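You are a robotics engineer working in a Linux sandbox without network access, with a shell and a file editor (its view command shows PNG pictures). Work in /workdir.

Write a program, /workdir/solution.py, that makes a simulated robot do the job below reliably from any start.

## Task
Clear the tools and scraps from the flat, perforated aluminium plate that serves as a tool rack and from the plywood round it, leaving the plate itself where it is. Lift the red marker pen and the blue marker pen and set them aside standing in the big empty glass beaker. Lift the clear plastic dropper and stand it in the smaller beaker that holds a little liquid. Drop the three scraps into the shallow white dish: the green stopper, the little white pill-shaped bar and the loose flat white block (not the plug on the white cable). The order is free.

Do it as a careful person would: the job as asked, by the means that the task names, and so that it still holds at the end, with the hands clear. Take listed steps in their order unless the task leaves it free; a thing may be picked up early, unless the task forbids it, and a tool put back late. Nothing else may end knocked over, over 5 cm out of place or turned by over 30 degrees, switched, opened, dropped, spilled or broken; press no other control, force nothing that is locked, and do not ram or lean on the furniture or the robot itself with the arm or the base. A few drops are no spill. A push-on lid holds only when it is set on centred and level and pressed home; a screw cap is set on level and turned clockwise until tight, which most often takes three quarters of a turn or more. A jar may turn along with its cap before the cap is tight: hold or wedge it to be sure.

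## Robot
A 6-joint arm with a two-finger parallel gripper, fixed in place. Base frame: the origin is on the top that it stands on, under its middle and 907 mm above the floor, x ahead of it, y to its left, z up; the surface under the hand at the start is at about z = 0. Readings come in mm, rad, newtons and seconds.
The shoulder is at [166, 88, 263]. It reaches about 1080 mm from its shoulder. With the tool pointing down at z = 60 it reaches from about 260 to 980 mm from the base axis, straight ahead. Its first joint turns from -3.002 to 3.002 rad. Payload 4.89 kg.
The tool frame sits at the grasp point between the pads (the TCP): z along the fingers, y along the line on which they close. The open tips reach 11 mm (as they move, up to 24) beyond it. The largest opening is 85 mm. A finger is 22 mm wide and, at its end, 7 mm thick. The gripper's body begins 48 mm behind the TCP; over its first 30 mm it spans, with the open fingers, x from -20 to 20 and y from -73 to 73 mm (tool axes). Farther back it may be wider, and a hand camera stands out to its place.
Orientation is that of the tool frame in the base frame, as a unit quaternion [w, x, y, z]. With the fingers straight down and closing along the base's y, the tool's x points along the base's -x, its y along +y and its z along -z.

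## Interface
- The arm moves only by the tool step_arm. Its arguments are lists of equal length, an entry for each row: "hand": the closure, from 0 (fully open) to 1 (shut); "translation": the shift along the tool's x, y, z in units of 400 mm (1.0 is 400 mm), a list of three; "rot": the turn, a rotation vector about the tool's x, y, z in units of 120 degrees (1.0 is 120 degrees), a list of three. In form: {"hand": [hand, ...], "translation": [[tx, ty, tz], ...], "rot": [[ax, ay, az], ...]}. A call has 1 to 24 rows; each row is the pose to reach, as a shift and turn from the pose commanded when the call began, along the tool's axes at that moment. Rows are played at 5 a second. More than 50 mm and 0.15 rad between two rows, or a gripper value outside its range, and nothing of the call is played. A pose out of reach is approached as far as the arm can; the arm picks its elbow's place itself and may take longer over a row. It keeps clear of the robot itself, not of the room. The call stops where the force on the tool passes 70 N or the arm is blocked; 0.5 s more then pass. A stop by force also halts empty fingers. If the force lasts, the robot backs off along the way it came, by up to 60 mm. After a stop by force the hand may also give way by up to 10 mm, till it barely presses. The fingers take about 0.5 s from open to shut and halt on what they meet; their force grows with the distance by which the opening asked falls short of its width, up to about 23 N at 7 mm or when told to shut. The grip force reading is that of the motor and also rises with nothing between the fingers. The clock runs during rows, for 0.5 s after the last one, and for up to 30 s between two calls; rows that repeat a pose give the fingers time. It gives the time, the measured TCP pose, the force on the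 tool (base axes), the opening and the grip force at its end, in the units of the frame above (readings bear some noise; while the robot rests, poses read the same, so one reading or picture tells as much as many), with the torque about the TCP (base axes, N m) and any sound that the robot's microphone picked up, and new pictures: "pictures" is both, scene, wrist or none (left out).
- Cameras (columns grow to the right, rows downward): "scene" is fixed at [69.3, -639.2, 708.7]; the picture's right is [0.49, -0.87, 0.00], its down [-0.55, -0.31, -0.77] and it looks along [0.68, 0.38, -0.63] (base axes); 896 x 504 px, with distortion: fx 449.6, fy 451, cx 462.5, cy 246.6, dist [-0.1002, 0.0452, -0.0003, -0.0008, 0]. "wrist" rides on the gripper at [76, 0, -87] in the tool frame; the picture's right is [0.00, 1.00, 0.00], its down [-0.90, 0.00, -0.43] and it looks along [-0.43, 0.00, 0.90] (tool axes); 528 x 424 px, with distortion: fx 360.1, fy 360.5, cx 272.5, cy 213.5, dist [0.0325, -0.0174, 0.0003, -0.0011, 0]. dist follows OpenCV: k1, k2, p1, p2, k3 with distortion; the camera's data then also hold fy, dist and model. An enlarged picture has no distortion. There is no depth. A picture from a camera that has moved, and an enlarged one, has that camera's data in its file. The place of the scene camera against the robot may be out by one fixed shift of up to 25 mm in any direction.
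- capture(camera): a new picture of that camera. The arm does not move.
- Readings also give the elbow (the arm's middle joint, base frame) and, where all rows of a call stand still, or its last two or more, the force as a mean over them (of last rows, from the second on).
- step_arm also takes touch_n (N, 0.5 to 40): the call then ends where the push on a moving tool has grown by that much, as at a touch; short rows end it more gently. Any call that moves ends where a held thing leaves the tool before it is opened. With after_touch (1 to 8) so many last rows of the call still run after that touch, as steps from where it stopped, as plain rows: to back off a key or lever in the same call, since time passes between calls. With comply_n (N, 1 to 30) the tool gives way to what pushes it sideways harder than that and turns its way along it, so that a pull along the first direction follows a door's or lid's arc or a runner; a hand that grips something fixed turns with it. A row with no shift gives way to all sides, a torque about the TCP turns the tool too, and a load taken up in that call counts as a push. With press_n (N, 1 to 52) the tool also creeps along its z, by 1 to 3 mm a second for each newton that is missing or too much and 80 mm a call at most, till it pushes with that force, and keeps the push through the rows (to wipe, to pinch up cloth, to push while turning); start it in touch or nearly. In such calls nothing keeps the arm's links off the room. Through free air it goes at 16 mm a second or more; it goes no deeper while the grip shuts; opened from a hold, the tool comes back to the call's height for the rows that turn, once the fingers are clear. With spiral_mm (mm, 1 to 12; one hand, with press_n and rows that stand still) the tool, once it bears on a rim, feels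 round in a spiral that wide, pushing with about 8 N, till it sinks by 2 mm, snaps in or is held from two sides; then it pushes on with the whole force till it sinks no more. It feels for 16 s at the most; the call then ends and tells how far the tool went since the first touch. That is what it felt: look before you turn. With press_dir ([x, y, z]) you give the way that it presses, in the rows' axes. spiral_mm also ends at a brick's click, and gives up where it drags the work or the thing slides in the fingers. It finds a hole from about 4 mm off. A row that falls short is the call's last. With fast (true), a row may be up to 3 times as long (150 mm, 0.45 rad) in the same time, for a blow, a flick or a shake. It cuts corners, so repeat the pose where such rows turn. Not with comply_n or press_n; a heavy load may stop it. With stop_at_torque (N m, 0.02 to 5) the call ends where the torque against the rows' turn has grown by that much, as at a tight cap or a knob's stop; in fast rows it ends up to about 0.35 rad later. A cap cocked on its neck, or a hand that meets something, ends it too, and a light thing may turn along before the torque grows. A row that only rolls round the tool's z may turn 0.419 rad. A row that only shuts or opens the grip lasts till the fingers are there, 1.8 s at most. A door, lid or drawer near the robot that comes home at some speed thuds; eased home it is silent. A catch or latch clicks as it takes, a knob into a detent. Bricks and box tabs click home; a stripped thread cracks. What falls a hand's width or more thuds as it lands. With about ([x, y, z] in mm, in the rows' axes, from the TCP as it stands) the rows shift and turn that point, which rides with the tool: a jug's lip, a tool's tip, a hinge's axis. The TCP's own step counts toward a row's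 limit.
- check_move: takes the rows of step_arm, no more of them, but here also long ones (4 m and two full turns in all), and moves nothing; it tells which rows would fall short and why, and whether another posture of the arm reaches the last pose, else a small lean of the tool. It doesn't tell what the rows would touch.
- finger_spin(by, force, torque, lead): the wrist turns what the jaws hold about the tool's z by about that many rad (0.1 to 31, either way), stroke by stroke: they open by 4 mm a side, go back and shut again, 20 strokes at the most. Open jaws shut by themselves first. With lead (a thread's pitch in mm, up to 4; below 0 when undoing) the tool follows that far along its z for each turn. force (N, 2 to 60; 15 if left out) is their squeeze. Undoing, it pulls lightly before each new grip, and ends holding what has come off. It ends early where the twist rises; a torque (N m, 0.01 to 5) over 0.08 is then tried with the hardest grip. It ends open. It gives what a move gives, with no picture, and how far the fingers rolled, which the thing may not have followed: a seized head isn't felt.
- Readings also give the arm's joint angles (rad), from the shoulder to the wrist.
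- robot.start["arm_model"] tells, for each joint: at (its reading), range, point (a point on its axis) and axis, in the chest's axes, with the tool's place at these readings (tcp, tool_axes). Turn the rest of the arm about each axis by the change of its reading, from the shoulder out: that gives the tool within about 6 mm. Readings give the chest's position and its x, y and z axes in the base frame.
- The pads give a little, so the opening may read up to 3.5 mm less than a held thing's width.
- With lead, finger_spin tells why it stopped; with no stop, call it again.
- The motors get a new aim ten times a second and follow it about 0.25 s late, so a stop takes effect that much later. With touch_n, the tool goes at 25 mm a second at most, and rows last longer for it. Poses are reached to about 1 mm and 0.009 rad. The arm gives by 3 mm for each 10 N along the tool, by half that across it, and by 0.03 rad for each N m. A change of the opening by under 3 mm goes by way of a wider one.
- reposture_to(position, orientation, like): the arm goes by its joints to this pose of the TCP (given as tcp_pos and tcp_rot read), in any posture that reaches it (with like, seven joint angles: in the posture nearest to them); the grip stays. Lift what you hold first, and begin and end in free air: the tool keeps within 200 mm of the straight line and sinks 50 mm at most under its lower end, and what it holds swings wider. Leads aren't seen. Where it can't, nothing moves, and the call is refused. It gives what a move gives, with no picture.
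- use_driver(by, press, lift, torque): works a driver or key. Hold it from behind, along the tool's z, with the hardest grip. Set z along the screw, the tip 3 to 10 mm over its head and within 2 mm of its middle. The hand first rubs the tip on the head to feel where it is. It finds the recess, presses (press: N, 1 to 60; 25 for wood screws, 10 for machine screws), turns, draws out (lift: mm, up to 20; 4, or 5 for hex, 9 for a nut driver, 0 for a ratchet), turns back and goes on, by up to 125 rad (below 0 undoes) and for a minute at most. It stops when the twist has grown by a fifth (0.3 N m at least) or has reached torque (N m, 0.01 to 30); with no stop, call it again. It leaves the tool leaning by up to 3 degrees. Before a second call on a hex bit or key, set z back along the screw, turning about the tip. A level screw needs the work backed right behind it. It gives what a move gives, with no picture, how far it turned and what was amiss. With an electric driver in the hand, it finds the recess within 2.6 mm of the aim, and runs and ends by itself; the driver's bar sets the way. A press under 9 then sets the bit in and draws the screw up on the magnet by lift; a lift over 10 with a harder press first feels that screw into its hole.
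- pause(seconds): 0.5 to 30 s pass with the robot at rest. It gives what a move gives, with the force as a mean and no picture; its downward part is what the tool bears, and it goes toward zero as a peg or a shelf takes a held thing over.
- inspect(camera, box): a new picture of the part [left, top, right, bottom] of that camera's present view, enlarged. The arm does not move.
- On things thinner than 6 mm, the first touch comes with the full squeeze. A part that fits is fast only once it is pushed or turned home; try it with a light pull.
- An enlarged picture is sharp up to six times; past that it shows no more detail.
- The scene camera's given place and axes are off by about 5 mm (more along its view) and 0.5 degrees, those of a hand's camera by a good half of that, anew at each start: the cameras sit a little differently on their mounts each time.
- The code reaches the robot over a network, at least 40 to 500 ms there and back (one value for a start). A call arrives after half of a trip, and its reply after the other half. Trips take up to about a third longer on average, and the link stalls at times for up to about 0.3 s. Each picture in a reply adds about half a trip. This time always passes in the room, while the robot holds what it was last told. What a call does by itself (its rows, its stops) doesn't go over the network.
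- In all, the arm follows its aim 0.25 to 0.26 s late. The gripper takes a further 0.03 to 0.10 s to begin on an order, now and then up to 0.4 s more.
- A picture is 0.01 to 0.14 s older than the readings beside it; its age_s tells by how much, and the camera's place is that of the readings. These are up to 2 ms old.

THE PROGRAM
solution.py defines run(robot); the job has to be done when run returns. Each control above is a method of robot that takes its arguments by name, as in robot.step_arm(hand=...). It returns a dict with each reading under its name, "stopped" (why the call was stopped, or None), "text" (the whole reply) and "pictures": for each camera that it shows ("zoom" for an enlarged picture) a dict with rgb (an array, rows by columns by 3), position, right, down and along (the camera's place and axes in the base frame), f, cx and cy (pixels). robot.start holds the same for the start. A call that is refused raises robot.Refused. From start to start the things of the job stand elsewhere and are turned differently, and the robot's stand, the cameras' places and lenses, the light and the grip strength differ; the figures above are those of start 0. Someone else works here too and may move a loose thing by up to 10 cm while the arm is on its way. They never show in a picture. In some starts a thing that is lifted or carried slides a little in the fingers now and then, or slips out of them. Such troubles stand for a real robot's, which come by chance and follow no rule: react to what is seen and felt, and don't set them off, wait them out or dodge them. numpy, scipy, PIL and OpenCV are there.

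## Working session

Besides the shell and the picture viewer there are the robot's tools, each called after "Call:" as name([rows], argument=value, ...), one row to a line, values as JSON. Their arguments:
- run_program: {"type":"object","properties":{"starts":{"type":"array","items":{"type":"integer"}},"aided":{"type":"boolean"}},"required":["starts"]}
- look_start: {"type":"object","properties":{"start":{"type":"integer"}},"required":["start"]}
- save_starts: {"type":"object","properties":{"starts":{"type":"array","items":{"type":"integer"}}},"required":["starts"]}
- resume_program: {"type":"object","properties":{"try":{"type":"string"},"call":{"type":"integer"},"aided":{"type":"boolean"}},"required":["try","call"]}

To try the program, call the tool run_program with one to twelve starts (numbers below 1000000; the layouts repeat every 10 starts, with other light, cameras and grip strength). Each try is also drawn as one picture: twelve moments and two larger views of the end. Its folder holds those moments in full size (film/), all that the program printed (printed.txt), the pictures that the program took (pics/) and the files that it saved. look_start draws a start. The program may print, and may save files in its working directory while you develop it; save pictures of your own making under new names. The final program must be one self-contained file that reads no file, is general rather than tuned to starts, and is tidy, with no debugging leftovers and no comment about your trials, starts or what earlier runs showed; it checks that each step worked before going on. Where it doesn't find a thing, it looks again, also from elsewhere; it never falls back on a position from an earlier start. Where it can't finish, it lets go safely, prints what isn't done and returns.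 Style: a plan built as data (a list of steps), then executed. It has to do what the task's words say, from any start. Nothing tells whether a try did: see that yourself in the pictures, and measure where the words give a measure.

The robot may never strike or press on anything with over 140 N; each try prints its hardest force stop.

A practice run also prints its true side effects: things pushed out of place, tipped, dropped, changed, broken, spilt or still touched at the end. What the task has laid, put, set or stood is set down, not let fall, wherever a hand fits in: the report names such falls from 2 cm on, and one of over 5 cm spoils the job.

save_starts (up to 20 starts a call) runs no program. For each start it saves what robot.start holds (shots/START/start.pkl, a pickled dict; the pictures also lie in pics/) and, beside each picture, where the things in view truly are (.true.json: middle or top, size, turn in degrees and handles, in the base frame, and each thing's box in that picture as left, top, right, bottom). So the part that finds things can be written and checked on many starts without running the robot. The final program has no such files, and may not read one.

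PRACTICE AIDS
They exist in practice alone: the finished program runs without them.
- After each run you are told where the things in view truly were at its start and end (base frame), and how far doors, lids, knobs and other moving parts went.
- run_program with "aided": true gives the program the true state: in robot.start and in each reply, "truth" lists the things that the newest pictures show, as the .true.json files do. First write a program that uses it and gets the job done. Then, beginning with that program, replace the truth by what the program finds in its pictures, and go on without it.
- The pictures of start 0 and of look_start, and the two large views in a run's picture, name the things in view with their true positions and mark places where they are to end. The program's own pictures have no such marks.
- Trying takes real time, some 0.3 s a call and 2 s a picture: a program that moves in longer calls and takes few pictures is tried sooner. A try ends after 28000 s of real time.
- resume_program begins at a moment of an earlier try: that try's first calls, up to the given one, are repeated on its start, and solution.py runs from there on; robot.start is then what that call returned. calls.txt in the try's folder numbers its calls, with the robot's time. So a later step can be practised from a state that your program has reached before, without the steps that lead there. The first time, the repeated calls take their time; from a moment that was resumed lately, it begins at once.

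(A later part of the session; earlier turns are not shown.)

View /workdir/shots/0/pics/000_wrist.png

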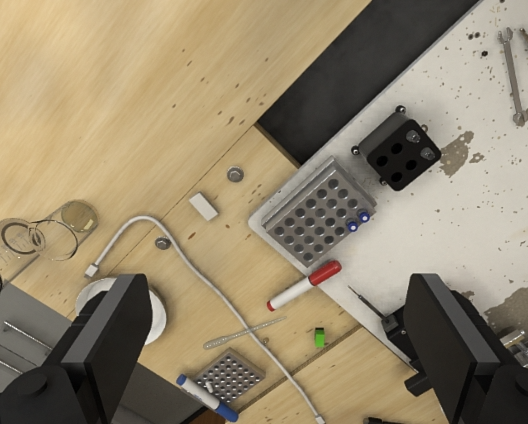

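```bash
cd /workdir; cat > solution.py <<'EOF'
import numpy as np, pickle, os, sys, time
from scipy.spatial.transform import Rotation as Rot

def pose_of(r):
    w,x,y,z=r['tcp_rot']
    return np.array(r['tcp_pos'],float), Rot.from_quat([x,y,z,w]).as_matrix()
def tool(yaw,tilt=0):
    return Rot.from_euler('z',yaw,degrees=True).as_matrix()@np.diag([-1.,1,-1])@Rot.from_euler('y',tilt,degrees=True).as_matrix()
class A:
    def __init__(s,robot): s.r=robot; s.last=robot.start; s.hand=0
    def go(s,p,R,pictures=None,**kw):
        while True:
            p0,R0=pose_of(s.last)
            d=R0.T@(np.array(p)-p0); w=Rot.from_matrix(R0.T@R).as_rotvec()
            n=int(max(1,np.ceil(np.linalg.norm(d)/45),np.ceil(np.linalg.norm(w)/0.14)))
            m=min(n,22)
            f=list(np.arange(1,m+1)/n)
            if m==n: f+= [1.0]
            k=dict(kw)
            if m==n and pictures: k['pictures']=pictures
            s.last=s.r.step_arm(hand=[s.hand]*len(f),translation=[(d*a/400).tolist() for a in f],rot=[(w*a/np.radians(120)).tolist() for a in f],**k)
            if m==n or s.last['stopped']: return s.last
def run(robot):
    print(os.getcwd(), os.path.exists('/workdir/shots'), sys.version, os.cpu_count())
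    print([x for x in dir(robot) if not x.startswith('_')])
    a=A(robot); log=[]
    def keep(r):
        log.append(r); print(r['text'][:600], r['stopped']); 
    for p,R in [((450,-450,330),tool(-45)),((600,-250,300),tool(-20)),((780,-280,200),tool(-20))]:
        keep(a.go(p,R,pictures='wrist'))
    t=time.time(); r=robot.inspect(camera='wrist',box=[130,100,400,320]); keep(r); print(time.time()-t)
    print({k:(v.shape if hasattr(v,'shape') and v.ndim==3 else v) for k,v in r['pictures']['zoom'].items()})
    r=robot.inspect(camera='wrist',box=[0,0,528,424]); keep(r)
    print({k:(v.shape if hasattr(v,'shape') and v.ndim==3 else v) for k,v in r['pictures']['zoom'].items()})
    keep(a.go((720,-240,110),tool(-20),pictures='wrist'))
    keep(robot.inspect(camera='wrist',box=[100,20,430,284]))
    keep(a.go((560,-500,220),tool(-45),pictures='both'))
    keep(robot.inspect(camera='wrist',box=[100,20,430,284]))
    keep(a.go((500,-300,200),tool(-45,-45),pictures='both'))
    keep(robot.inspect(camera='scene',box=[250,100,500,350]))
    keep(a.go((500,-300,200),tool(45,0),pictures='both'))
    keep(robot.inspect(camera='scene',box=[280,130,500,350]))
    for h in (0.25,0.5,0.6,0.7,0.8,0.9,1.0):
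        a.hand=h
        keep(a.go((500,-300,200),tool(45,0),pictures='wrist' if h in (0.5,1.0) else None))
    keep(robot.inspect(camera='scene',box=[280,130,500,350]))
    r=robot.check_move(hand=[0,0],translation=[[0,0,0.1],[2,0,0]],rot=[[0,0,0],[0,0,0]]); print(r)
    pickle.dump(log,open('log.pkl','wb'))
EOF
```

```text
(no output)
```

Call:
run_program(starts=[0], aided=true)

```text
start 0: the program ran to its end; ended at 27 s after 22 calls; force stops 0; side effects: none; picture: runs/002_start0/film.png
truly, at the start (base frame, mm): marker pen middle [639.0, -148.0, 19.0], turned 134.0 degrees; lab beaker middle [571.0, -551.0, 48.0], turned -144.0 degrees; marker pen middle [879.0, -304.0, 21.0], turned 42.0 degrees; dropper middle [737.0, -240.0, 9.0], turned 119.0 degrees; small beaker middle [532.0, -457.0, 37.0], turned -46.0 degrees; green tube stopper middle [747.0, -115.0, 10.0], turned -91.0 degrees; weighing boat middle [693.0, -424.0, 10.0], turned -45.0 degrees; white ptfe spacer middle [517.0, -285.0, 4.0], turned 36.0 degrees; large stir bar middle [853.0, -301.0, 16.0], turned -165.0 degrees; vial cap middle [504.0, -80.0, 65.0], turned -45.0 degrees; vial cap middle [517.0, -93.0, 65.0], turned -45.0 degrees; open vial middle [407.0, -38.0, 58.0], turned -45.0 degrees; open vial middle [426.0, -19.0, 58.0], turned -45.0 degrees; sample vial middle [504.0, -80.0, 49.0], turned -45.0 degrees; sample vial middle [517.0, -93.0, 49.0], turned -45.0 degrees; aluminum vial block middle [516.0, -131.0, 33.0], turned -45.0 degrees
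truly, at the end (base frame, mm): marker pen middle [639.0, -148.0, 19.0], turned 134.0 degrees; lab beaker middle [571.0, -551.0, 48.0], turned -144.0 degrees; marker pen middle [879.0, -304.0, 21.0], turned 42.0 degrees; dropper middle [737.0, -240.0, 9.0], turned 119.0 degrees; small beaker middle [532.0, -457.0, 37.0], turned -46.0 degrees; weighing boat middle [693.0, -424.0, 10.0], turned -45.0 degrees; white ptfe spacer middle [517.0, -285.0, 4.0], turned 36.0 degrees; large stir bar middle [853.0, -301.0, 16.0], turned -165.0 degrees; aluminum vial block middle [516.0, -131.0, 33.0], turned -45.0 degrees; vial cap middle [517.0, -93.0, 65.0], turned -45.0 degrees; vial cap middle [504.0, -80.0, 65.0], turned -45.0 degrees; sample vial middle [517.0, -93.0, 49.0], turned -45.0 degrees; sample vial middle [504.0, -80.0, 49.0], turned -45.0 degrees; white data cable middle [695.0, -271.0, 6.0]; white data connector middle [623.0, -462.0, 4.0], turned -40.0 degrees; open vial middle [407.0, -38.0, 58.0], turned -45.0 degrees
62.9]
chest axes: [[1.0, 0.0, 0.0], [0.0, 1.0, 0.0], [0.0, 0.0, 1.0]] None
2.26 times; it has an f, cx and cy of its own None
{'stopped': None, 'text': 'every row is in reach', 'every row is in reach': '', 'truth': [{'name': 'marker pen', 'centre': [639.0, -148.0, 19.0], 'size': [135.0, 20.0, 18.0], 'yaw': 134.0, 'tilt': 159, 'foot_top_z': [-4.0, 43.0]}, {'name': 'lab beaker', 'centre': [571.0, -551.0, 48.0], 'size': [75.0, 71.0, 95.0], 'yaw': -144.0, 'tilt': 0, 'foot_top_z': [0.0, 95.0]}, {'name': 'marker pen', 'centre': [879.0, -304.0, 21.0], 'size': [135.0, 20.0, 18.0], 'yaw': 42.0, 'tilt': 0, 'foot_top_z': [12.0, 30.0]}, {'name': 'dropper', 'centre': [737.0, -240.0, 9.0], 'size': [155.0, 13.0, 14.0], 'yaw': 119.0, 'tilt': 94, 'foot_top_z':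 [-1.0, 20.0]}, {'name': 'small beaker', 'centre': [532.0, -457.0, 37.0], 'size': [57.0, 56.0, 73.0], 'yaw': -46.0, 'tilt': 0, 'foot_top_z': [0.0, 73.0]}, {'name': 'weighing boat', 'centre': [693.0, -424.0, 10.0], 'size': [136.0, 133.0, 19.0], 'yaw': -45.0, 'tilt': 0, 'foot_top_z': [0.0, 19.0]}, {'name': 'white ptfe spacer', 'centre': [517.0, -285.0, 4.0], 'size': [40.0, 20.0, 8.0], 'yaw': 36.0, 'tilt': 0, 'foot_top_z': [0.0, 8.0]}, {'name': 'large stir bar', 'centre': [853.0, -301.0, 16.0], 'size': [25.0, 9.0, 9.0], 'yaw': -165.0, 'tilt': 0, 'foot_top_z': [12.0, 21.0]}, {'name': 'aluminum vial block', 'centre': [516.0, -131.0, 33.0], 'size': [128.0, 86.0, 40.0], 'yaw': -45.0, 'tilt': 0, 'foot_top_z': [13.0, 53.0]}, {'name': 'vial cap', 'centre': [517.0, -93.0, 65.0], 'size': [13.0, 12.0, 6.0], 'yaw': -45.0, 'tilt': 0, 'foot_top_z': [61.0, 68.0]}, {'name': 'vial cap', 'centre': [504.0, -80.0, 65.0], 'size': [13.0, 12.0, 6.0], 'yaw': -45.0, 'tilt': 0, 'foot_top_z': [61.0, 68.0]}, {'name': 'sample vial', 'centre': [517.0, -93.0, 49.0], 'size': [12.0, 12.0, 32.0], 'yaw': -45.0, 'tilt': 0, 'foot_top_z': [33.0, 65.0]}, {'name': 'sample vial', 'centre': [504.0, -80.0, 49.0], 'size': [12.0, 12.0, 32.0], 'yaw': -45.0, 'tilt': 0, 'foot_top_z': [33.0, 65.0]}, {'name': 'white data cable', 'centre': [695.0, -271.0, 6.0], 'corners': [[925.0, -112.0, 15.0], [925.0, -112.0, 15.0], [533.0, -372.0, 3.0], [610.0, -451.0, 3.0]], 'top_z': 17.0}, {'name': 'white data connector', 'centre': [623.0, -462.0, 4.0], 'size': [28.0, 12.0, 7.0], 'yaw': -40.0, 'tilt': 0, 'foot_top_z': [0.0, 7.0]}, {'name': 'open vial', 'centre': [407.0, -38.0, 58.0], 'size': [12.0, 12.0, 32.0], 'yaw': -45.0, 'tilt': 0, 'foot_top_z': [42.0, 74.0]}], 'pictures': {}}
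```

```bash
cd /workdir; ls -R runs | head -80; grep -v -e '^chest' -e '^elbow' -e '^moment' runs/002_start0/printed.txt | cut -c1-700 | head -120; cat runs/002_start0/calls.txt | cut -c1-150
```

```text
runs:
002_start0

runs/002_start0:
calls.txt
film
film.png
log.pkl
pics
printed.txt
solution.py

runs/002_start0/film:
00_0s.png
01_7s.png
02_7s.png
03_11s.png
04_11s.png
05_14s.png
06_14s.png
07_18s.png
08_18s.png
09_23s.png
10_23s.png
11_27s.png

runs/002_start0/pics:
000_scene.json
000_scene.png
000_wrist.json
000_wrist.png
001_wrist.json
001_wrist.png
002_wrist.json
002_wrist.png
003_wrist.json
003_wrist.png
005_zoom.json
005_zoom.png
006_zoom.json
006_zoom.png
007_wrist.json
007_wrist.png
008_zoom.json
008_zoom.png
009_scene.json
009_scene.png
009_wrist.json
009_wrist.png
010_zoom.json
010_zoom.png
011_scene.json
011_scene.png
011_wrist.json
011_wrist.png
012_zoom.json
012_zoom.png
013_scene.json
013_scene.png
013_wrist.json
013_wrist.png
014_zoom.json
014_zoom.png
016_wrist.json
016_wrist.png
022_wrist.json
022_wrist.png
023_zoom.json
023_zoom.png
/workdir/runs/002_start0 True 3.13.15 (main, Aug  5 2026, 12:25:43) [GCC 15.3.0] 2
['Refused', 'start']
clock: 2.2
tcp_pos: [450.6, -452.0, 330.8]
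tcp_rot: [-0.001, 0.383, 0.924, 0.001]
contact_force: [0.4, -0.3, -0.2]
finger_gap: 85.3
finger_force: 0.1
joint angles: [-1.084, 0.248, 0.0, 1.587, 1.833, 1.569, -0.298]
joints allow a turn about the tool's z of: [3.316, -2.618]
clock: 4.4
tcp_pos: [598.8, -248.9, 298.6]
tcp_rot: [0.0, 0.174, 0.985, -0.002]
contact_force: [-0.7, 0.9, 0.3]
finger_gap: 85.3
finger_force: 0.1
joint angles: [-0.66, 0.26, 0.0, 1.658, 1.92, 1.574, -0.311]
joints allow a turn about the tool's z of: [3.316, -2.618]
clock: 6.4
tcp_pos: [779.9, -280.6, 199.5]
tcp_rot: [-0.002, 0.174, 0.985, 0.001]
contact_force: [0.1, 0.7, 0.2]
finger_gap: 85.3
finger_force: 0.0
joint angles: [-0.546, 0.757, 0.0, 1.152, 1.906, 1.569, -0.197]
joints allow a turn about the tool's z of: [3.142, -2.793]
1.94 times; it has an f, cx and cy of its own None
2.027085304260254
{'position': array([ 708. , -254.7,  285.7]), 'right': array([0.3428, 0.9394, 0.0012]), 'down': array([ 0.8482, -0.3101,  0.4292]), 'along': array([ 0.4037, -0.1461, -0.9031]), 'f': 698.2, 'cx': 278.0, 'cy': 219.2, 'age_s': 0.024, 'rgb': (425, 528, 3)}
1.01 times; it has an f, cx and cy of its own None
{'position': array([ 707.9, -254.7,  285.7]), 'right': array([0.3428, 0.9394, 0.0012]), 'down': array([ 0.8481, -0.3101,  0.4296]), 'along': array([ 0.404 , -0.1463, -0.903 ]), 'f': 364.5, 'cx': 271.6, 'cy': 214.0, 'age_s': 0.028, 'rgb': (425, 528, 3)}
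clock: 8.5
tcp_pos: [721.1, -237.9, 110.4]
tcp_rot: [0.003, 0.174, 0.985, -0.002]
contact_force: [-0.4, -0.6, -0.4]
finger_gap: 85.3
finger_force: 0.0
joint angles: [-0.538, 0.703, 0.0, 1.511, 2.222, 1.573, -0.187]
joints allow a turn about the tool's z of: [3.142, -2.793]
1.61 times; it has an f, cx and cy of its own None
clock: 11.3
tcp_pos: [560.6, -503.2, 219.0]
tcp_rot: [-0.001, 0.384, 0.924, 0.003]
contact_force: [0.5, 0.2, -0.3]
finger_gap: 85.3
finger_force: 0.1
joint angles: [-0.979, 0.592, 0.0, 1.382, 1.97, 1.566, -0.194]
joints allow a turn about the tool's z of: [3.142, -2.793]
1.61 times; it has an f, cx and cy of its own None
clock: 14.0
tcp_pos: [497.6, -298.2, 198.7]
tcp_rot: [0.356, 0.352, 0.853, -0.146]
contact_force: [0.1, 0.3, 0.2]
finger_gap: 85.3
finger_force: 0.0
joint angles: [-0.892, 0.316, 0.0, 2.478, 3.578, 1.492, -0.077]
joints allow a turn about the tool's z of: [3.142, -2.967]
1.97 times; it has an f, cx and cy of its own None
clock: 17.9
tcp_pos: [501.8, -299.9, 200.5]
tcp_rot: [0.0, -0.384, 0.923, 0.001]
contact_force: [0.4, -0.2, 0.2]
finger_gap: 85.3
finger_force: 0.1
joint angles: [-0.85, 0.243, 0.0, 1.963, 2.204, 1.571, -1.637]
joints allow a turn about the tool's z of: [4.538, -1.396]
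2.26 times; it has an f, cx and cy of its own None
clock: 19.4
tcp_pos: [499.7, -300.4, 199.6]
tcp_rot: [0.0, -0.383, 0.924, 0.0]
contact_force: [0.4, -0.6, 0.1]
finger_gap: 63.8
finger_force: 0.1
joint angles: [-0.853, 0.239, 0.0, 1.97, 2.21, 1.571, -1.641]
joints allow a turn about the tool's z of: [4.538, -1.396]
clock: 20.7
tcp_pos: [500.2, -300.0, 200.0]
tcp_rot: [0.0, -0.383, 0.924, 0.001]
contact_force: [0.4, 0.4, -0.3]
finger_gap: 42.1
finger_force: 0.0
joint angles: [-0.853, 0.239, 0.0, 1.97, 2.208, 1.571, -1.639]
joints allow a turn about the tool's z of: [4.538, -1.396]
clock: 21.9
tcp_pos: [499.9, -300.1, 201.0]
tcp_rot: [-0.005, -0.383, 0.924, 0.0]
contact_force: [-0.2, -0.1, 0.9]
finger_gap: 34.1
finger_force: 0.0
joint angles: [-0.848, 0.239, 0.0, 1.965, 2.203, 1.58, -1.635]
joints allow a turn about the tool's z of: [4.538, -1.396]
clock: 23.0
tcp_pos: [499.9, -299.8, 199.9]
tcp_rot: [0.0, -0.383, 0.924, 0.001]
contact_force: [-0.1, -0.5, 0.6]
finger_gap: 25.6
finger_force: 0.1
joint angles: [-0.853, 0.239, 0.0, 1.97, 2.21, 1.571, -1.639]
joints allow a turn about the tool's z of: [4.538, -1.396]
clock: 24.1
tcp_pos: [500.6, -299.5, 199.9]
tcp_rot: [0.004, -0.383, 0.924, 0.001]
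contact_force: [-0.6, 0.4, -0.2]
finger_gap: 17.0
finger_force: 0.2
joint angles: [-0.855, 0.239, 0.0, 1.972, 2.211, 1.562, -1.642]
joints allow a turn about the tool's z of: [4.538, -1.396]
clock: 25.1
tcp_pos: [499.2, -300.3, 200.2]
tcp_rot: [0.001, -0.383, 0.924, -0.004]
contact_force: [0.4, -0.8, 0.2]
finger_gap: 8.5
finger_force: 0.1
joint angles: [-0.853, 0.236, 0.0, 1.977, 2.222, 1.573, -1.639]
joints allow a turn about the tool's z of: [4.538, -1.396]
clock: 26.2
tcp_pos: [500.2, -299.9, 199.8]
tcp_rot: [0.0, -0.379, 0.926, 0.0]
contact_force: [-0.1, 0.1, 0.0]
finger_gap: 0.0
1 2.2 s step_arm
2 4.4 s step_arm
3 6.4 s step_arm
4 6.6 s inspect
5 6.9 s inspect
6 8.5 s step_arm
7 8.7 s inspect
8 11.3 s step_arm
9 11.7 s inspect
10 14.0 s step_arm
11 14.3 s inspect
12 17.9 s step_arm
13 18.3 s inspect
14 19.4 s step_arm
15 20.7 s step_arm
16 21.9 s step_arm
17 23.0 s step_arm
18 24.1 s step_arm
19 25.1 s step_arm
20 26.2 s step_arm
21 26.5 s inspect
22 26.8 s check_move
```

View /workdir/runs/002_start0/film.png

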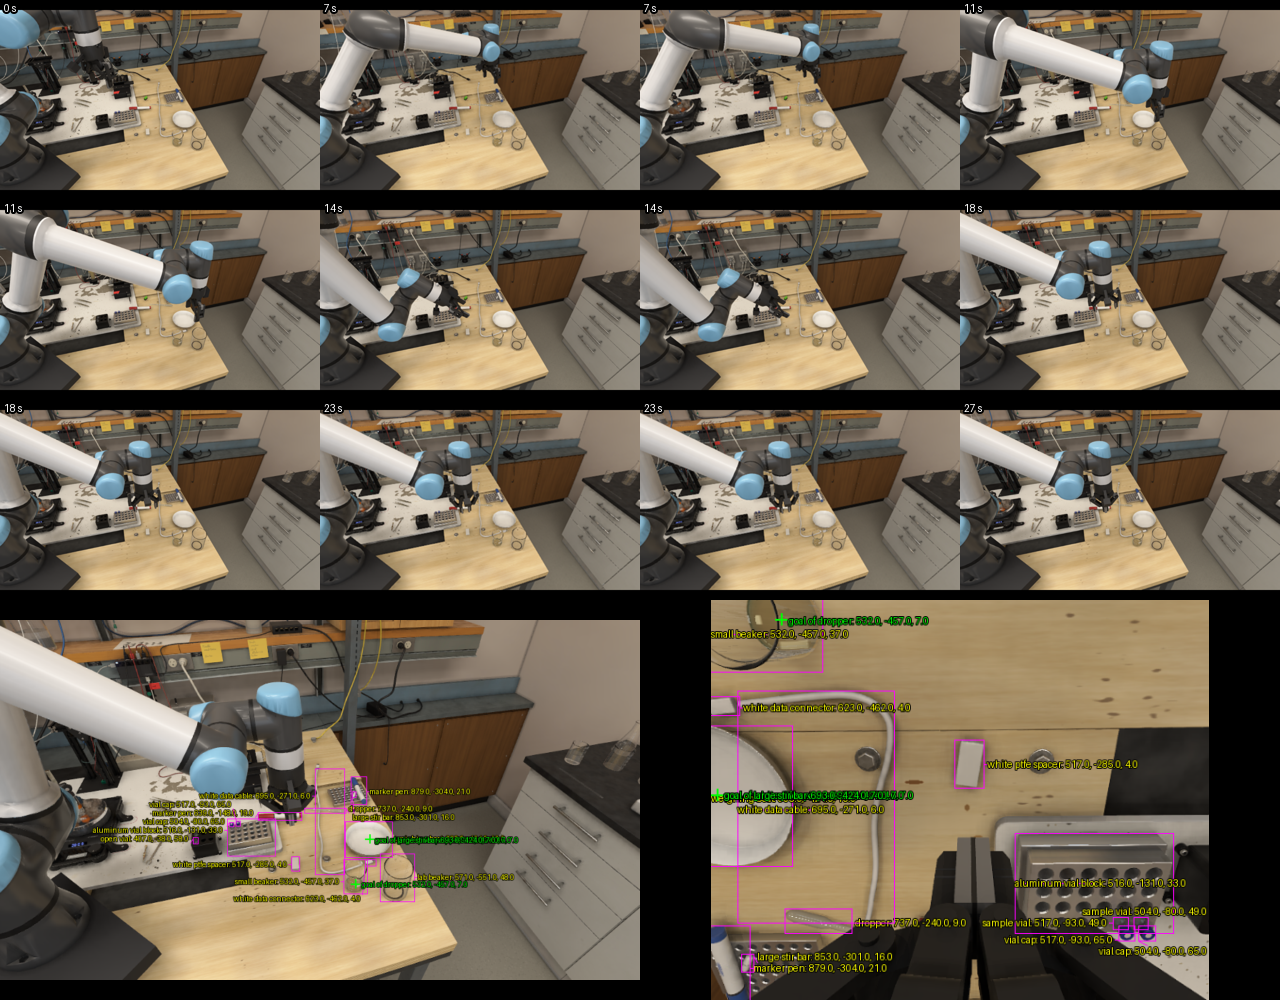

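```bash
cd /workdir; cat > dev/mont.py <<'EOF'
import sys,cv2,numpy as np
def mont(ims,cols,out,labels=None,scale=1):
    ims=[cv2.imread(i) if isinstance(i,str) else i for i in ims]
    ims=[np.dstack([i]*3) if i.ndim==2 else i for i in ims]
    if scale!=1: ims=[cv2.resize(i,None,fx=scale,fy=scale,interpolation=cv2.INTER_AREA if scale<1 else cv2.INTER_CUBIC) for i in ims]
    h=max(i.shape[0] for i in ims);w=max(i.shape[1] for i in ims)
    rows=-(-len(ims)//cols)
    M=np.zeros((rows*h,cols*w,3),np.uint8)
    for k,i in enumerate(ims):
        i=i.copy()
        if labels: cv2.putText(i,str(labels[k]),(4,16),0,0.55,(0,0,255),2)
        M[k//cols*h:k//cols*h+i.shape[0],k%cols*w:k%cols*w+i.shape[1]]=i
    cv2.imwrite(out,M)
if __name__=='__main__':
    fs=sys.argv[4:]
    mont(fs,int(sys.argv[2]),sys.argv[1],[f.split('/')[-1][:-4] for f in fs],float(sys.argv[3]))
EOF
cd runs/002_start0/pics; python3 ../../../dev/mont.py /workdir/dev/m0.png 3 1 001_wrist.png 002_wrist.png 003_wrist.png 005_zoom.png 007_wrist.png 008_zoom.png 009_wrist.png 010_zoom.png 011_wrist.png;  python3 ../../../dev/mont.py /workdir/dev/m1.png 3 1 012_zoom.png 014_zoom.png 023_zoom.png 016_wrist.png 022_wrist.png 006_zoom.png
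```

```text
(no output)
```

View /workdir/dev/m0.png

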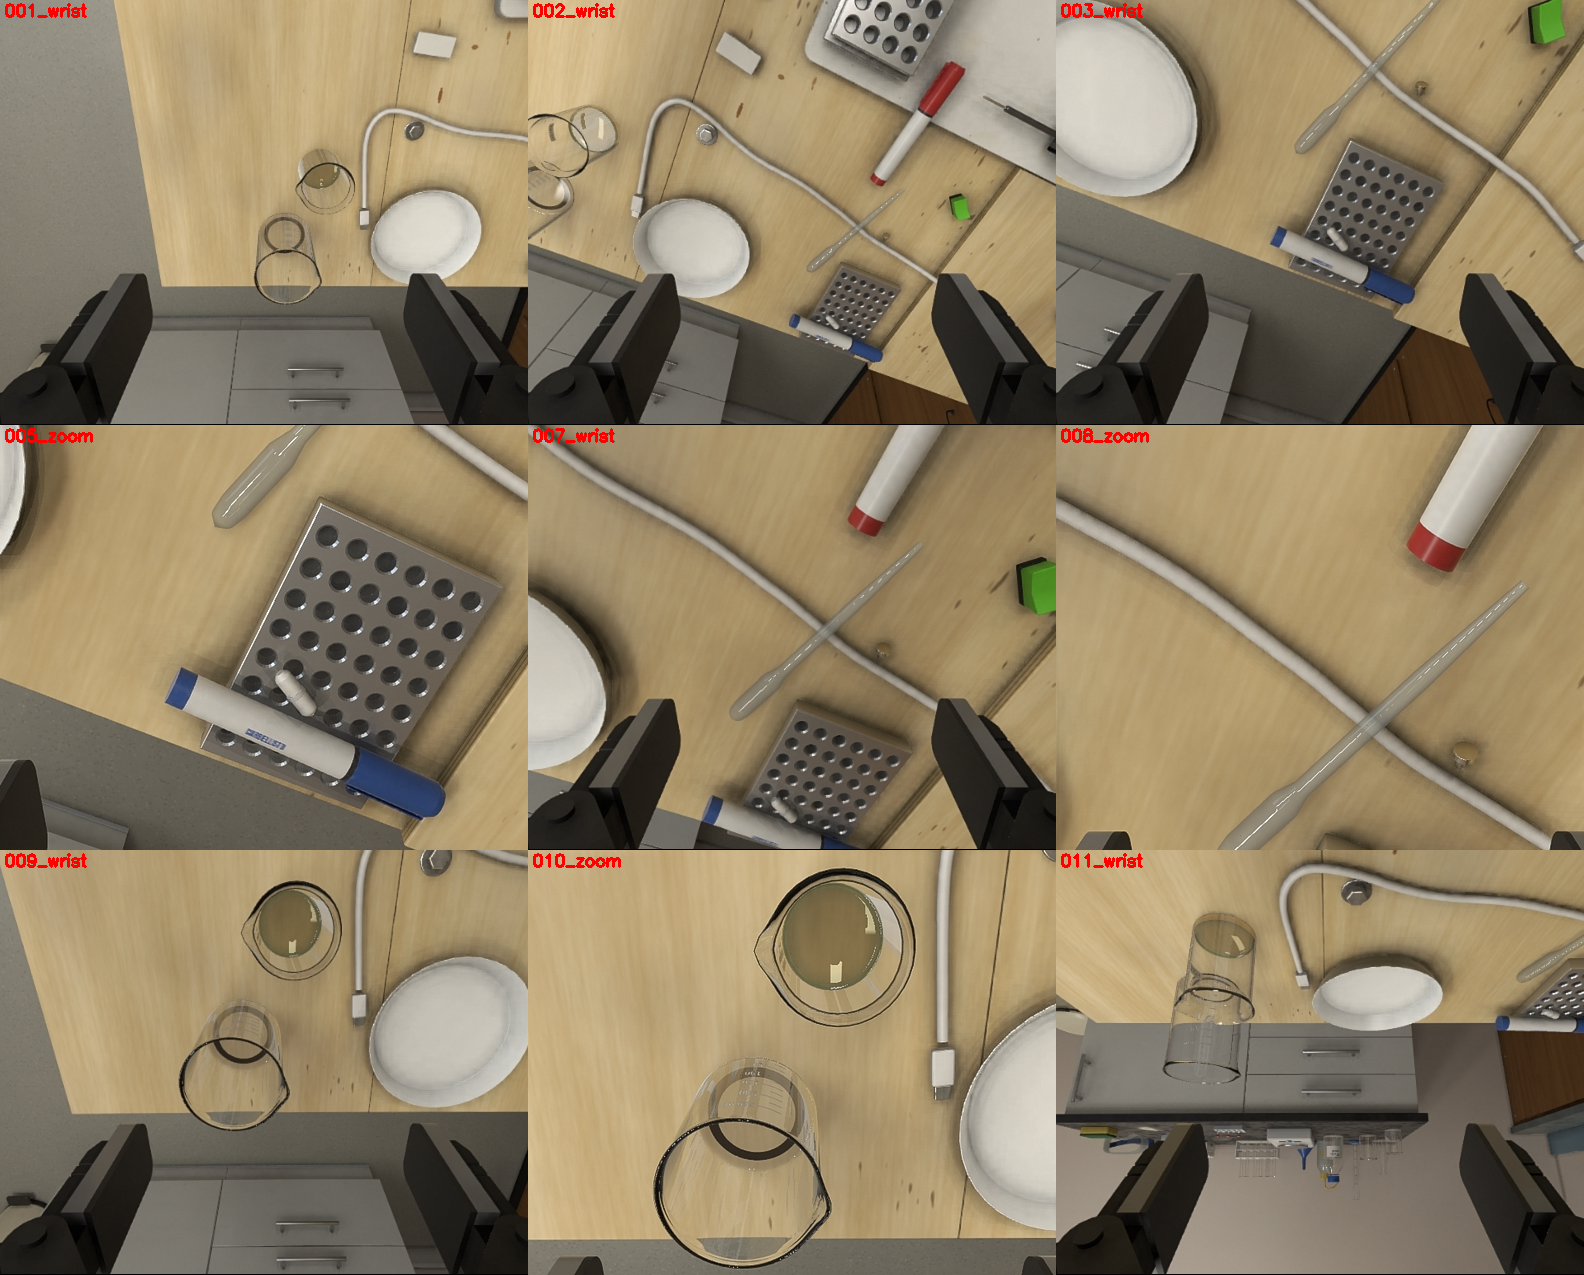

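View /workdir/dev/m1.png

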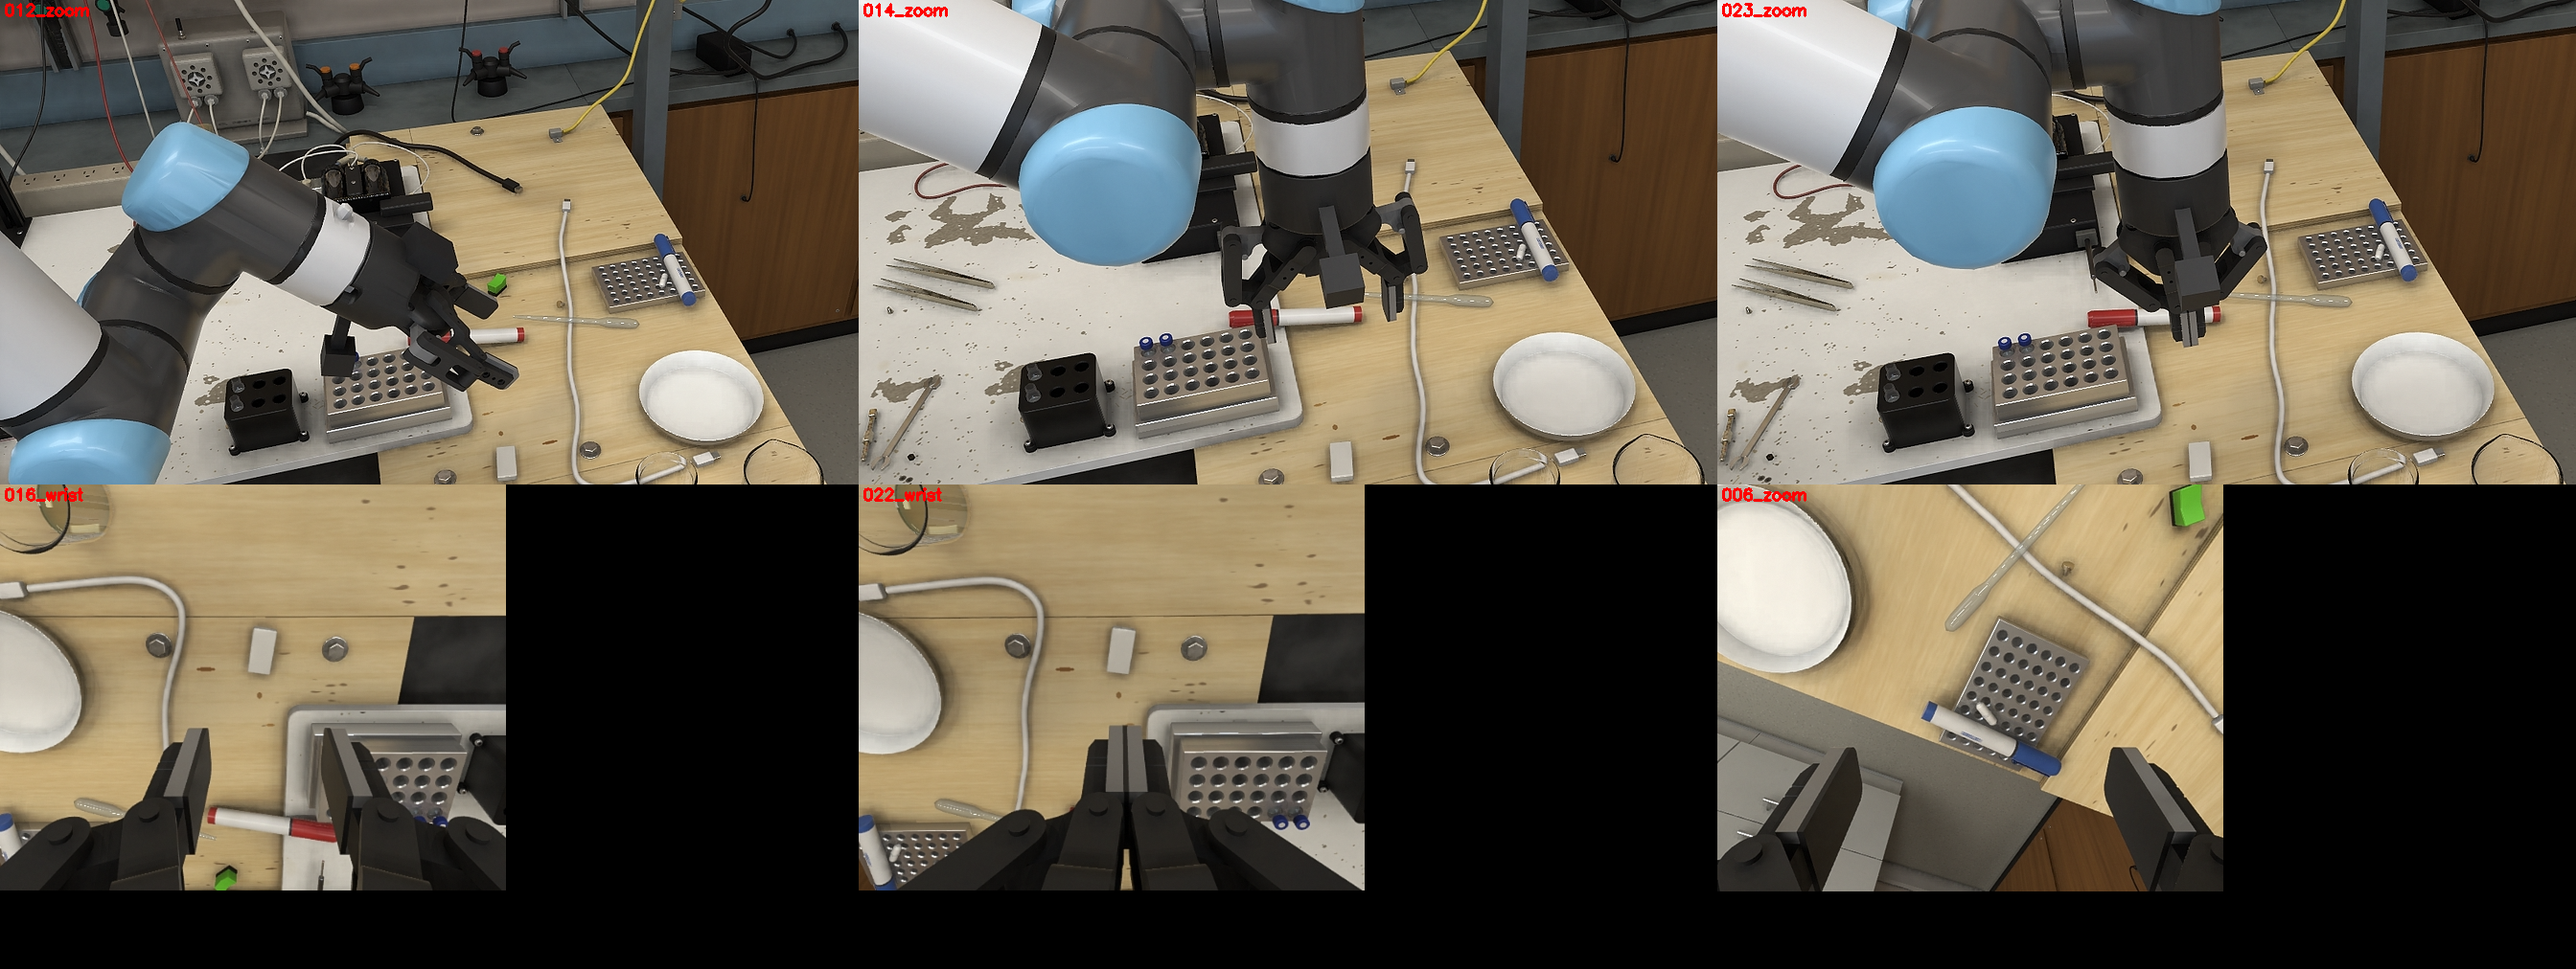

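```bash
cd /workdir; cat > dev/base.py <<'EOF'
import numpy as np
import cv2
from scipy.spatial.transform import Rotation as Rot

UP = np.array([0.0, 0.0, 1.0])
CAMERA_AT = np.array([76.0, 0.0, -87.0])
CAMERA_PITCH = np.arctan2(0.43, 0.903)


def unit(v):
    v = np.asarray(v, float)
    return v / np.maximum(np.linalg.norm(v, axis=-1, keepdims=True), 1e-9)


def heading(angle):
    return np.stack([np.cos(angle), np.sin(angle), np.zeros_like(angle)], -1)


def turn(vector):
    return Rot.from_rotvec(vector).as_matrix()


class Kinematics:
    def __init__(self, start):
        model = start["arm_model"]
        used = [0, 1, 3, 4, 5, 6]
        point = np.array(model["point"])[used]
        axis = np.array(model["axis"])[used]
        self.limits = np.array(model["range"])[used]
        self.origin = point[0] + start["chest position"]
        side = axis[1]
        self.upper, self.fore = (np.linalg.norm(np.cross(point[i + 1] - point[i], side)) for i in (1, 2))
        self.offset = (point[4] - point[0]) @ side
        self.wrist = abs((point[5] - point[4]) @ axis[4])
        self.hand = (np.array(model["tcp"]) - point[4]) @ axis[5]

    def forward(self, q):
        out, side = heading(q[0]), heading(q[0] + np.pi / 2)
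        pitch = q[1] + q[2] - q[3]
        u = np.cos(pitch) * out - np.sin(pitch) * UP
        z = np.sin(q[4]) * (-np.sin(pitch) * out - np.cos(pitch) * UP) + np.cos(q[4]) * side
        x = -u * np.cos(q[5]) - np.cross(z, u) * np.sin(q[5])
        reach = self.upper * np.sin(q[1]) + self.fore * np.sin(q[1] + q[2])
        rise = self.upper * np.cos(q[1]) + self.fore * np.cos(q[1] + q[2])
        p = self.origin + reach * out + rise * UP + self.offset * side + self.wrist * u + self.hand * z
        return p, np.column_stack([x, np.cross(z, x), z])

    def inverse(self, p, R):
        x, z = R[:, 0], R[:, 2]
        centre = p - self.hand * z - self.origin
        radius = np.hypot(*centre[:2])
        if radius < self.offset + 110:
            return None
        q0 = np.arctan2(centre[1], centre[0]) - np.arcsin(self.offset / radius)
        out, side = heading(q0), heading(q0 + np.pi / 2)
        q4 = np.arccos(np.clip(z @ side, -1, 1))
        pitch = np.arctan2(-z @ out, -z[2])
        u = np.cos(pitch) * out - np.sin(pitch) * UP
        wrist = centre - self.wrist * u
        a, b = wrist @ out, wrist[2]
        bend = (a * a + b * b - self.upper ** 2 - self.fore ** 2) / (2 * self.upper * self.fore)
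        if abs(bend) > 0.97 or np.sin(q4) < 0.45:
            return None
        q2 = np.arccos(bend)
        q1 = np.arctan2(a, b) - np.arctan2(self.fore * np.sin(q2), self.upper + self.fore * bend)
        q = np.array([q0, q1, q2, q1 + q2 - pitch, q4, np.arctan2(-x @ np.cross(z, u), -x @ u)])
        inside = np.all(q > self.limits[:, 0] + 0.08) and np.all(q < self.limits[:, 1] - 0.08)
        return q if inside else None


def camera_pose(eye, target, azimuth, lead=np.radians(8)):
    along = unit(np.asarray(target, float) - eye)
    right = unit(np.cross(heading(azimuth), along))
    down = np.cross(along, right)
    R = np.column_stack([-down, right, along]) @ turn([0, CAMERA_PITCH - lead, 0])
    return eye - R @ CAMERA_AT, R


class Arm:
    def __init__(self, robot):
        self.robot = robot
        self.kin = Kinematics(robot.start)
        self.reply = robot.start
        self.closure = 0.0

    @property
    def pose(self):
        w, x, y, z = self.reply["tcp_rot"]
        return np.array(self.reply["tcp_pos"], float), Rot.from_quat([x, y, z, w]).as_matrix()

    @property
    def joints(self):
        return np.array(self.reply["joint angles"])[[0, 1, 3, 4, 5, 6]]

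    def play(self, poses, **options):
        pictures = options.pop("pictures", None)
        for first in range(0, len(poses), 24):
            p0, R0 = self.pose
            rows = poses[first:first + 24]
            if pictures and first + 24 >= len(poses):
                options["pictures"] = pictures
            self.reply = self.robot.step_arm(
                hand=[self.closure] * len(rows),
                translation=[(R0.T @ (p - p0) / 400).tolist() for p, _ in rows],
                rot=[(Rot.from_matrix(R0.T @ R).as_rotvec() / np.radians(120)).tolist() for _, R in rows],
                **options)
            if self.reply["stopped"]:
                break
        return self.reply

    def line(self, p, R, step=40.0, **options):
        p0, R0 = self.pose
        w = Rot.from_matrix(R0.T @ R).as_rotvec()
        n = int(np.ceil(max(np.linalg.norm(p - p0) / step, np.linalg.norm(w) / 0.13, 1)))
        poses = [(p0 + (p - p0) * a, R0 @ turn(w * a)) for a in np.arange(1, n + 1) / n]
        return self.play(poses + poses[-1:], **options)

    def swing(self, p, R, **options):
        q0, q1 = self.joints, self.kin.inverse(p, R)
        p0 = self.pose[0]
        for n in range(1, 200):
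            poses = [self.kin.forward(q0 + (q1 - q0) * a) for a in np.arange(n + 1) / n]
            if all(np.linalg.norm(a[0] - b[0]) < 42 and Rot.from_matrix(a[1].T @ b[1]).magnitude() < 0.13
                   for a, b in zip(poses, poses[1:])):
                break
        return self.play(poses[1:] + [(p, R)], **options)
EOF
cat > dev/t_kin.py <<'EOF'
import sys,pickle; sys.path.insert(0,'/workdir/dev')
from base import *
np.set_printoptions(precision=3,suppress=True)
st=pickle.load(open('/workdir/shots/0/start.pkl','rb'))
k=Kinematics(st); print(vars(k))
for r in pickle.load(open('/workdir/runs/002_start0/log.pkl','rb')):
    if 'tcp_pos' not in r: continue
    w,x,y,z=r['tcp_rot'];R=Rot.from_quat([x,y,z,w]).as_matrix();q=np.array(r['joint angles'])[[0,1,3,4,5,6]]
    p,R2=k.forward(q); 
    s=''
    if 'wrist' in r['pictures']:
        c=r['pictures']['wrist']; s=(R.T@(c['position']-r['tcp_pos']),R.T@c['along'])
    print(p-r['tcp_pos'],Rot.from_matrix(R.T@R2).as_rotvec(),k.inverse(np.array(r['tcp_pos']),R)-q,s)
print(camera_pose(np.array([500.,0,400]),[600,0,0],0.))
EOF
python3 dev/t_kin.py
```

```text
{'limits': array([[-2.967,  2.967],
       [-1.658,  1.955],
       [ 0.035,  2.862],
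       [-1.152,  4.765],
       [-2.967,  2.967],
       [-3.054,  3.054]]), 'origin': array([ 60. ,  -0.1, 262.9]), 'upper': np.float64(425.0493917330717), 'fore': np.float64(392.0704131424789), 'offset': np.float64(133.97933), 'wrist': np.float64(99.98750000000003), 'hand': np.float64(242.06403)}
[ 0.6    0.117 -0.504] [-0.001 -0.001  0.   ] [-0.    -0.    -0.001 -0.002  0.002 -0.   ] (array([ 76.451,   0.056, -86.101]), array([-0.432, -0.   ,  0.902]))
[-0.185 -0.608 -0.209] [-0.    -0.    -0.001] [ 0.001 -0.    -0.    -0.001  0.     0.002] (array([ 76.696,  -0.016, -86.054]), array([-0.431, -0.001,  0.903]))
[ 0.273  0.194 -0.081] [-0.001 -0.002 -0.001] [ 0.     0.    -0.001 -0.002  0.001  0.001] (array([ 76.602,  -0.123, -85.773]), array([-0.432, -0.   ,  0.902]))
[ 0.19  -1.403  0.368] [ 0.001 -0.001  0.001] [ 0.001 -0.     0.002  0.    -0.001  0.   ] (array([ 76.563,  -0.064, -86.308]), array([-0.431, -0.001,  0.902]))
[0.29  0.157 0.322] [-0.001 -0.001 -0.003] [-0.     0.001 -0.    -0.001  0.001  0.003] (array([ 76.581,  -0.334, -85.786]), array([-0.432,  0.   ,  0.902]))
[-0.267 -0.306 -0.689] [ 0.     0.003 -0.   ] [ 0.001 -0.     0.001  0.004  0.     0.001] (array([ 76.981,  -0.175, -86.378]), array([-0.43 , -0.   ,  0.903]))
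[ 0.277 -0.501  0.066] [-0.     0.001  0.002] [-0.    -0.001  0.002  0.001 -0.001 -0.002] (array([ 76.372,   0.326, -86.358]), array([-0.428, -0.002,  0.904]))
[ 0.406 -0.103  0.726] [ 0.001  0.    -0.002] [-0.001  0.001  0.001  0.001 -0.     0.002] 
[-0.412 -0.138  0.126] [ 0.001  0.001 -0.   ] [ 0.     0.001 -0.001 -0.001 -0.001  0.   ] (array([ 76.514,   0.409, -86.158]), array([-0.429, -0.002,  0.903]))
[ 0.519 -0.15   0.714] [ 0.002 -0.    -0.001] [-0.     0.001  0.001 -0.001  0.     0.001] 
[ 0.206 -0.703  0.426] [ 0.003  0.001 -0.   ] [ 0.     0.    -0.    -0.003 -0.001  0.   ] 
[ 0.083  0.083 -0.294] [-0.001 -0.001 -0.001] [ 0.    -0.001  0.     0.     0.001  0.001] 
[ 0.381 -0.338 -0.021] [ 0.001  0.002 -0.   ] [-0.001 -0.001  0.001 -0.001 -0.002 -0.001] 
[ 0.206 -0.163  0.526] [ 0.001  0.    -0.001] [-0.     0.001  0.001  0.    -0.     0.001] (array([ 76.442,   0.134, -86.4  ]), array([-0.43 , -0.   ,  0.903]))
(array([570.663,   0.   , 308.612]), array([[-0.998,  0.   , -0.06 ],
       [ 0.   ,  1.   ,  0.   ],
       [ 0.06 ,  0.   , -0.998]]))
```

```bash
cd /workdir; cat > solution.py <<'EOF'
import sys,pickle; sys.path.insert(0,'/workdir/dev')
from base import *
SURVEY=[((330,-380,450),(370,-420),0),((470,-570,450),(490,-530),90),((620,-420,430),(670,-380),-90),
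        ((720,-250,400),(810,-290),0),((640,-130,420),(700,-190),90),((470,-230,430),(530,-280),-90),((700,-320,380),(780,-260),150)]
def run(robot):
    a=Arm(robot); log=[]; truth={}
    def keep(r,tag):
        r=dict(r); r['tag']=tag; log.append(r)
        for t in r.get('truth',[]):
            n=t['name']
            if n=='marker pen':
                n+=str([tuple(t['centre'])])
            truth[n]=t
        if r['stopped']: print(tag,r['stopped'])
    def look(eye,target,az,tag):
        eye=np.array(eye,float); target=np.array(target,float)
        for k in range(20):
            rad=np.arctan2(eye[1],eye[0]-60)
            p,R=camera_pose(eye,target,rad+np.radians(az))
            if a.kin.inverse(p,R) is not None: break
            eye=eye-heading(rad)*10
        keep(a.swing(p,R,pictures='wrist'),tag)
        return k
    keep(robot.start,'start')
    for eye,t,az in SURVEY:
        print(look(eye,t+(0,),az,'survey'))
    things=dict(truth)
    for n,t in sorted(things.items(),key=lambda x:x[1]['centre'][0]):
        if not any(w in n for w in ('pen[','dropper','stopper','spacer','stir','beaker')): continue
        c=np.array(t['centre']); rad=np.arctan2(c[1],c[0]-60); o,s=heading(rad),heading(rad+np.pi/2)
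        if 'beaker' in n:
            look(c+UP*250-o*50,c,0,n); continue
        c[2]=8
        back=max(0,np.hypot(c[0]-60,c[1])-840)
        for da,db in ((-65,-45),(-65,45),(5,0)):
            k=look(c+UP*235+o*(da-back)+s*db,c,0,n)
            if k: print(n,k)
    pickle.dump((log,truth),open('log.pkl','wb'))
EOF
```

```text
(no output)
```

Call:
run_program(starts=[0,1], aided=true)

```text
start 0: the program ran to its end; ended at 76 s after 29 calls; force stops 0; side effects: none; picture: runs/003_start0/film.png
truly, at the start (base frame, mm): marker pen middle [639.0, -148.0, 19.0], turned 134.0 degrees; lab beaker middle [571.0, -551.0, 48.0], turned -144.0 degrees; marker pen middle [879.0, -304.0, 21.0], turned 42.0 degrees; dropper middle [737.0, -240.0, 9.0], turned 119.0 degrees; small beaker middle [532.0, -457.0, 37.0], turned -46.0 degrees; green tube stopper middle [747.0, -115.0, 10.0], turned -91.0 degrees; weighing boat middle [693.0, -424.0, 10.0], turned -45.0 degrees; white ptfe spacer middle [517.0, -285.0, 4.0], turned 36.0 degrees; large stir bar middle [853.0, -301.0, 16.0], turned -165.0 degrees; vial cap middle [504.0, -80.0, 65.0], turned -45.0 degrees; vial cap middle [517.0, -93.0, 65.0], turned -45.0 degrees; open vial middle [407.0, -38.0, 58.0], turned -45.0 degrees; open vial middle [426.0, -19.0, 58.0], turned -45.0 degrees; sample vial middle [504.0, -80.0, 49.0], turned -45.0 degrees; sample vial middle [517.0, -93.0, 49.0], turned -45.0 degrees; aluminum vial block middle [516.0, -131.0, 33.0], turned -45.0 degrees
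truly, at the end (base frame, mm): marker pen middle [639.0, -148.0, 19.0], turned 134.0 degrees; lab beaker middle [571.0, -551.0, 48.0], turned -144.0 degrees; marker pen middle [879.0, -304.0, 21.0], turned 42.0 degrees; dropper middle [737.0, -240.0, 9.0], turned 119.0 degrees; small beaker middle [532.0, -457.0, 37.0], turned -46.0 degrees; green tube stopper middle [747.0, -115.0, 10.0], turned -91.0 degrees; weighing boat middle [693.0, -424.0, 10.0], turned -45.0 degrees; white ptfe spacer middle [517.0, -285.0, 4.0], turned 36.0 degrees; large stir bar middle [853.0, -301.0, 16.0], turned -165.0 degrees; aluminum well plate middle [853.0, -279.0, 6.0], turned -45.0 degrees; white data cable middle [695.0, -271.0, 6.0]; white data connector middle [942.0, -103.0, 16.0], turned 27.0 degrees; black power connector middle [943.0, -9.0, 18.0], turned -102.0 degrees; white data connector middle [623.0, -462.0, 4.0], turned -40.0 degrees; aluminum vial block middle [516.0, -131.0, 33.0], turned -45.0 degrees; solvent vial middle [789.0, 112.0, 67.0], turned -45.0 degrees
0
0
0
0
0
0
0
large stir bar 4
marker pen[(879.0, -304.0, 21.0)] 3

start 1: the program ran to its end; ended at 71 s after 30 calls; force stops 0; side effects: none; picture: runs/003_start1/film.png
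truly, at the start (base frame, mm): marker pen middle [675.0, -193.0, 19.0], turned -28.0 degrees; lab beaker middle [338.0, -379.0, 48.0], turned -91.0 degrees; marker pen middle [848.0, -406.0, 15.0], turned -110.0 degrees; dropper middle [811.0, -280.0, 7.0], turned 45.0 degrees; small beaker middle [571.0, -623.0, 37.0], turned 144.0 degrees; green tube stopper middle [816.0, -343.0, 10.0], turned -156.0 degrees; weighing boat middle [729.0, -459.0, 10.0], turned -45.0 degrees; white ptfe spacer middle [669.0, -232.0, 4.0], turned -160.0 degrees; large stir bar middle [870.0, -315.0, 16.0], turned 42.0 degrees; vial cap middle [539.0, -116.0, 65.0], turned -45.0 degrees; vial cap middle [552.0, -128.0, 65.0], turned -45.0 degrees; open vial middle [442.0, -74.0, 58.0], turned -45.0 degrees; sample vial middle [539.0, -116.0, 49.0], turned -45.0 degrees; sample vial middle [552.0, -128.0, 49.0], turned -45.0 degrees; open vial middle [461.0, -55.0, 58.0], turned -45.0 degrees; aluminum vial block middle [552.0, -167.0, 33.0], turned -45.0 degrees
truly, at the end (base frame, mm): marker pen middle [675.0, -193.0, 19.0], turned -28.0 degrees; lab beaker middle [338.0, -379.0, 48.0], turned -91.0 degrees; marker pen middle [848.0, -406.0, 15.0], turned -110.0 degrees; dropper middle [811.0, -280.0, 7.0], turned 45.0 degrees; small beaker middle [571.0, -623.0, 37.0], turned 144.0 degrees; green tube stopper middle [816.0, -343.0, 10.0], turned -156.0 degrees; weighing boat middle [729.0, -459.0, 10.0], turned -45.0 degrees; white ptfe spacer middle [669.0, -232.0, 4.0], turned -160.0 degrees; large stir bar middle [870.0, -315.0, 16.0], turned 42.0 degrees; aluminum well plate middle [888.0, -314.0, 6.0], turned -45.0 degrees; white data cable middle [732.0, -307.0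, 6.0]; white data connector middle [978.0, -138.0, 16.0], turned 30.0 degrees; white data connector middle [659.0, -498.0, 4.0], turned -40.0 degrees; aluminum vial block middle [552.0, -167.0, 33.0], turned -45.0 degrees; vial cap middle [552.0, -128.0, 65.0], turned -45.0 degrees; vial cap middle [539.0, -116.0, 65.0], turned -45.0 degrees
0
0
0
0
0
0
0
dropper 2
green tube stopper 4
marker pen[(848.0, -406.0, 15.0)] 2
large stir bar 3
```

```bash
cd /workdir; cd runs/003_start1/pics; ls *wrist.png | wc -l; python3 ../../../dev/mont.py /workdir/dev/m0.png 4 0.9 $(ls *wrist.png | head -8) $(ls *wrist.png | sed -n '9p;12p;13p;16p;19p;22p;25p;28p')
```

```text
28
```

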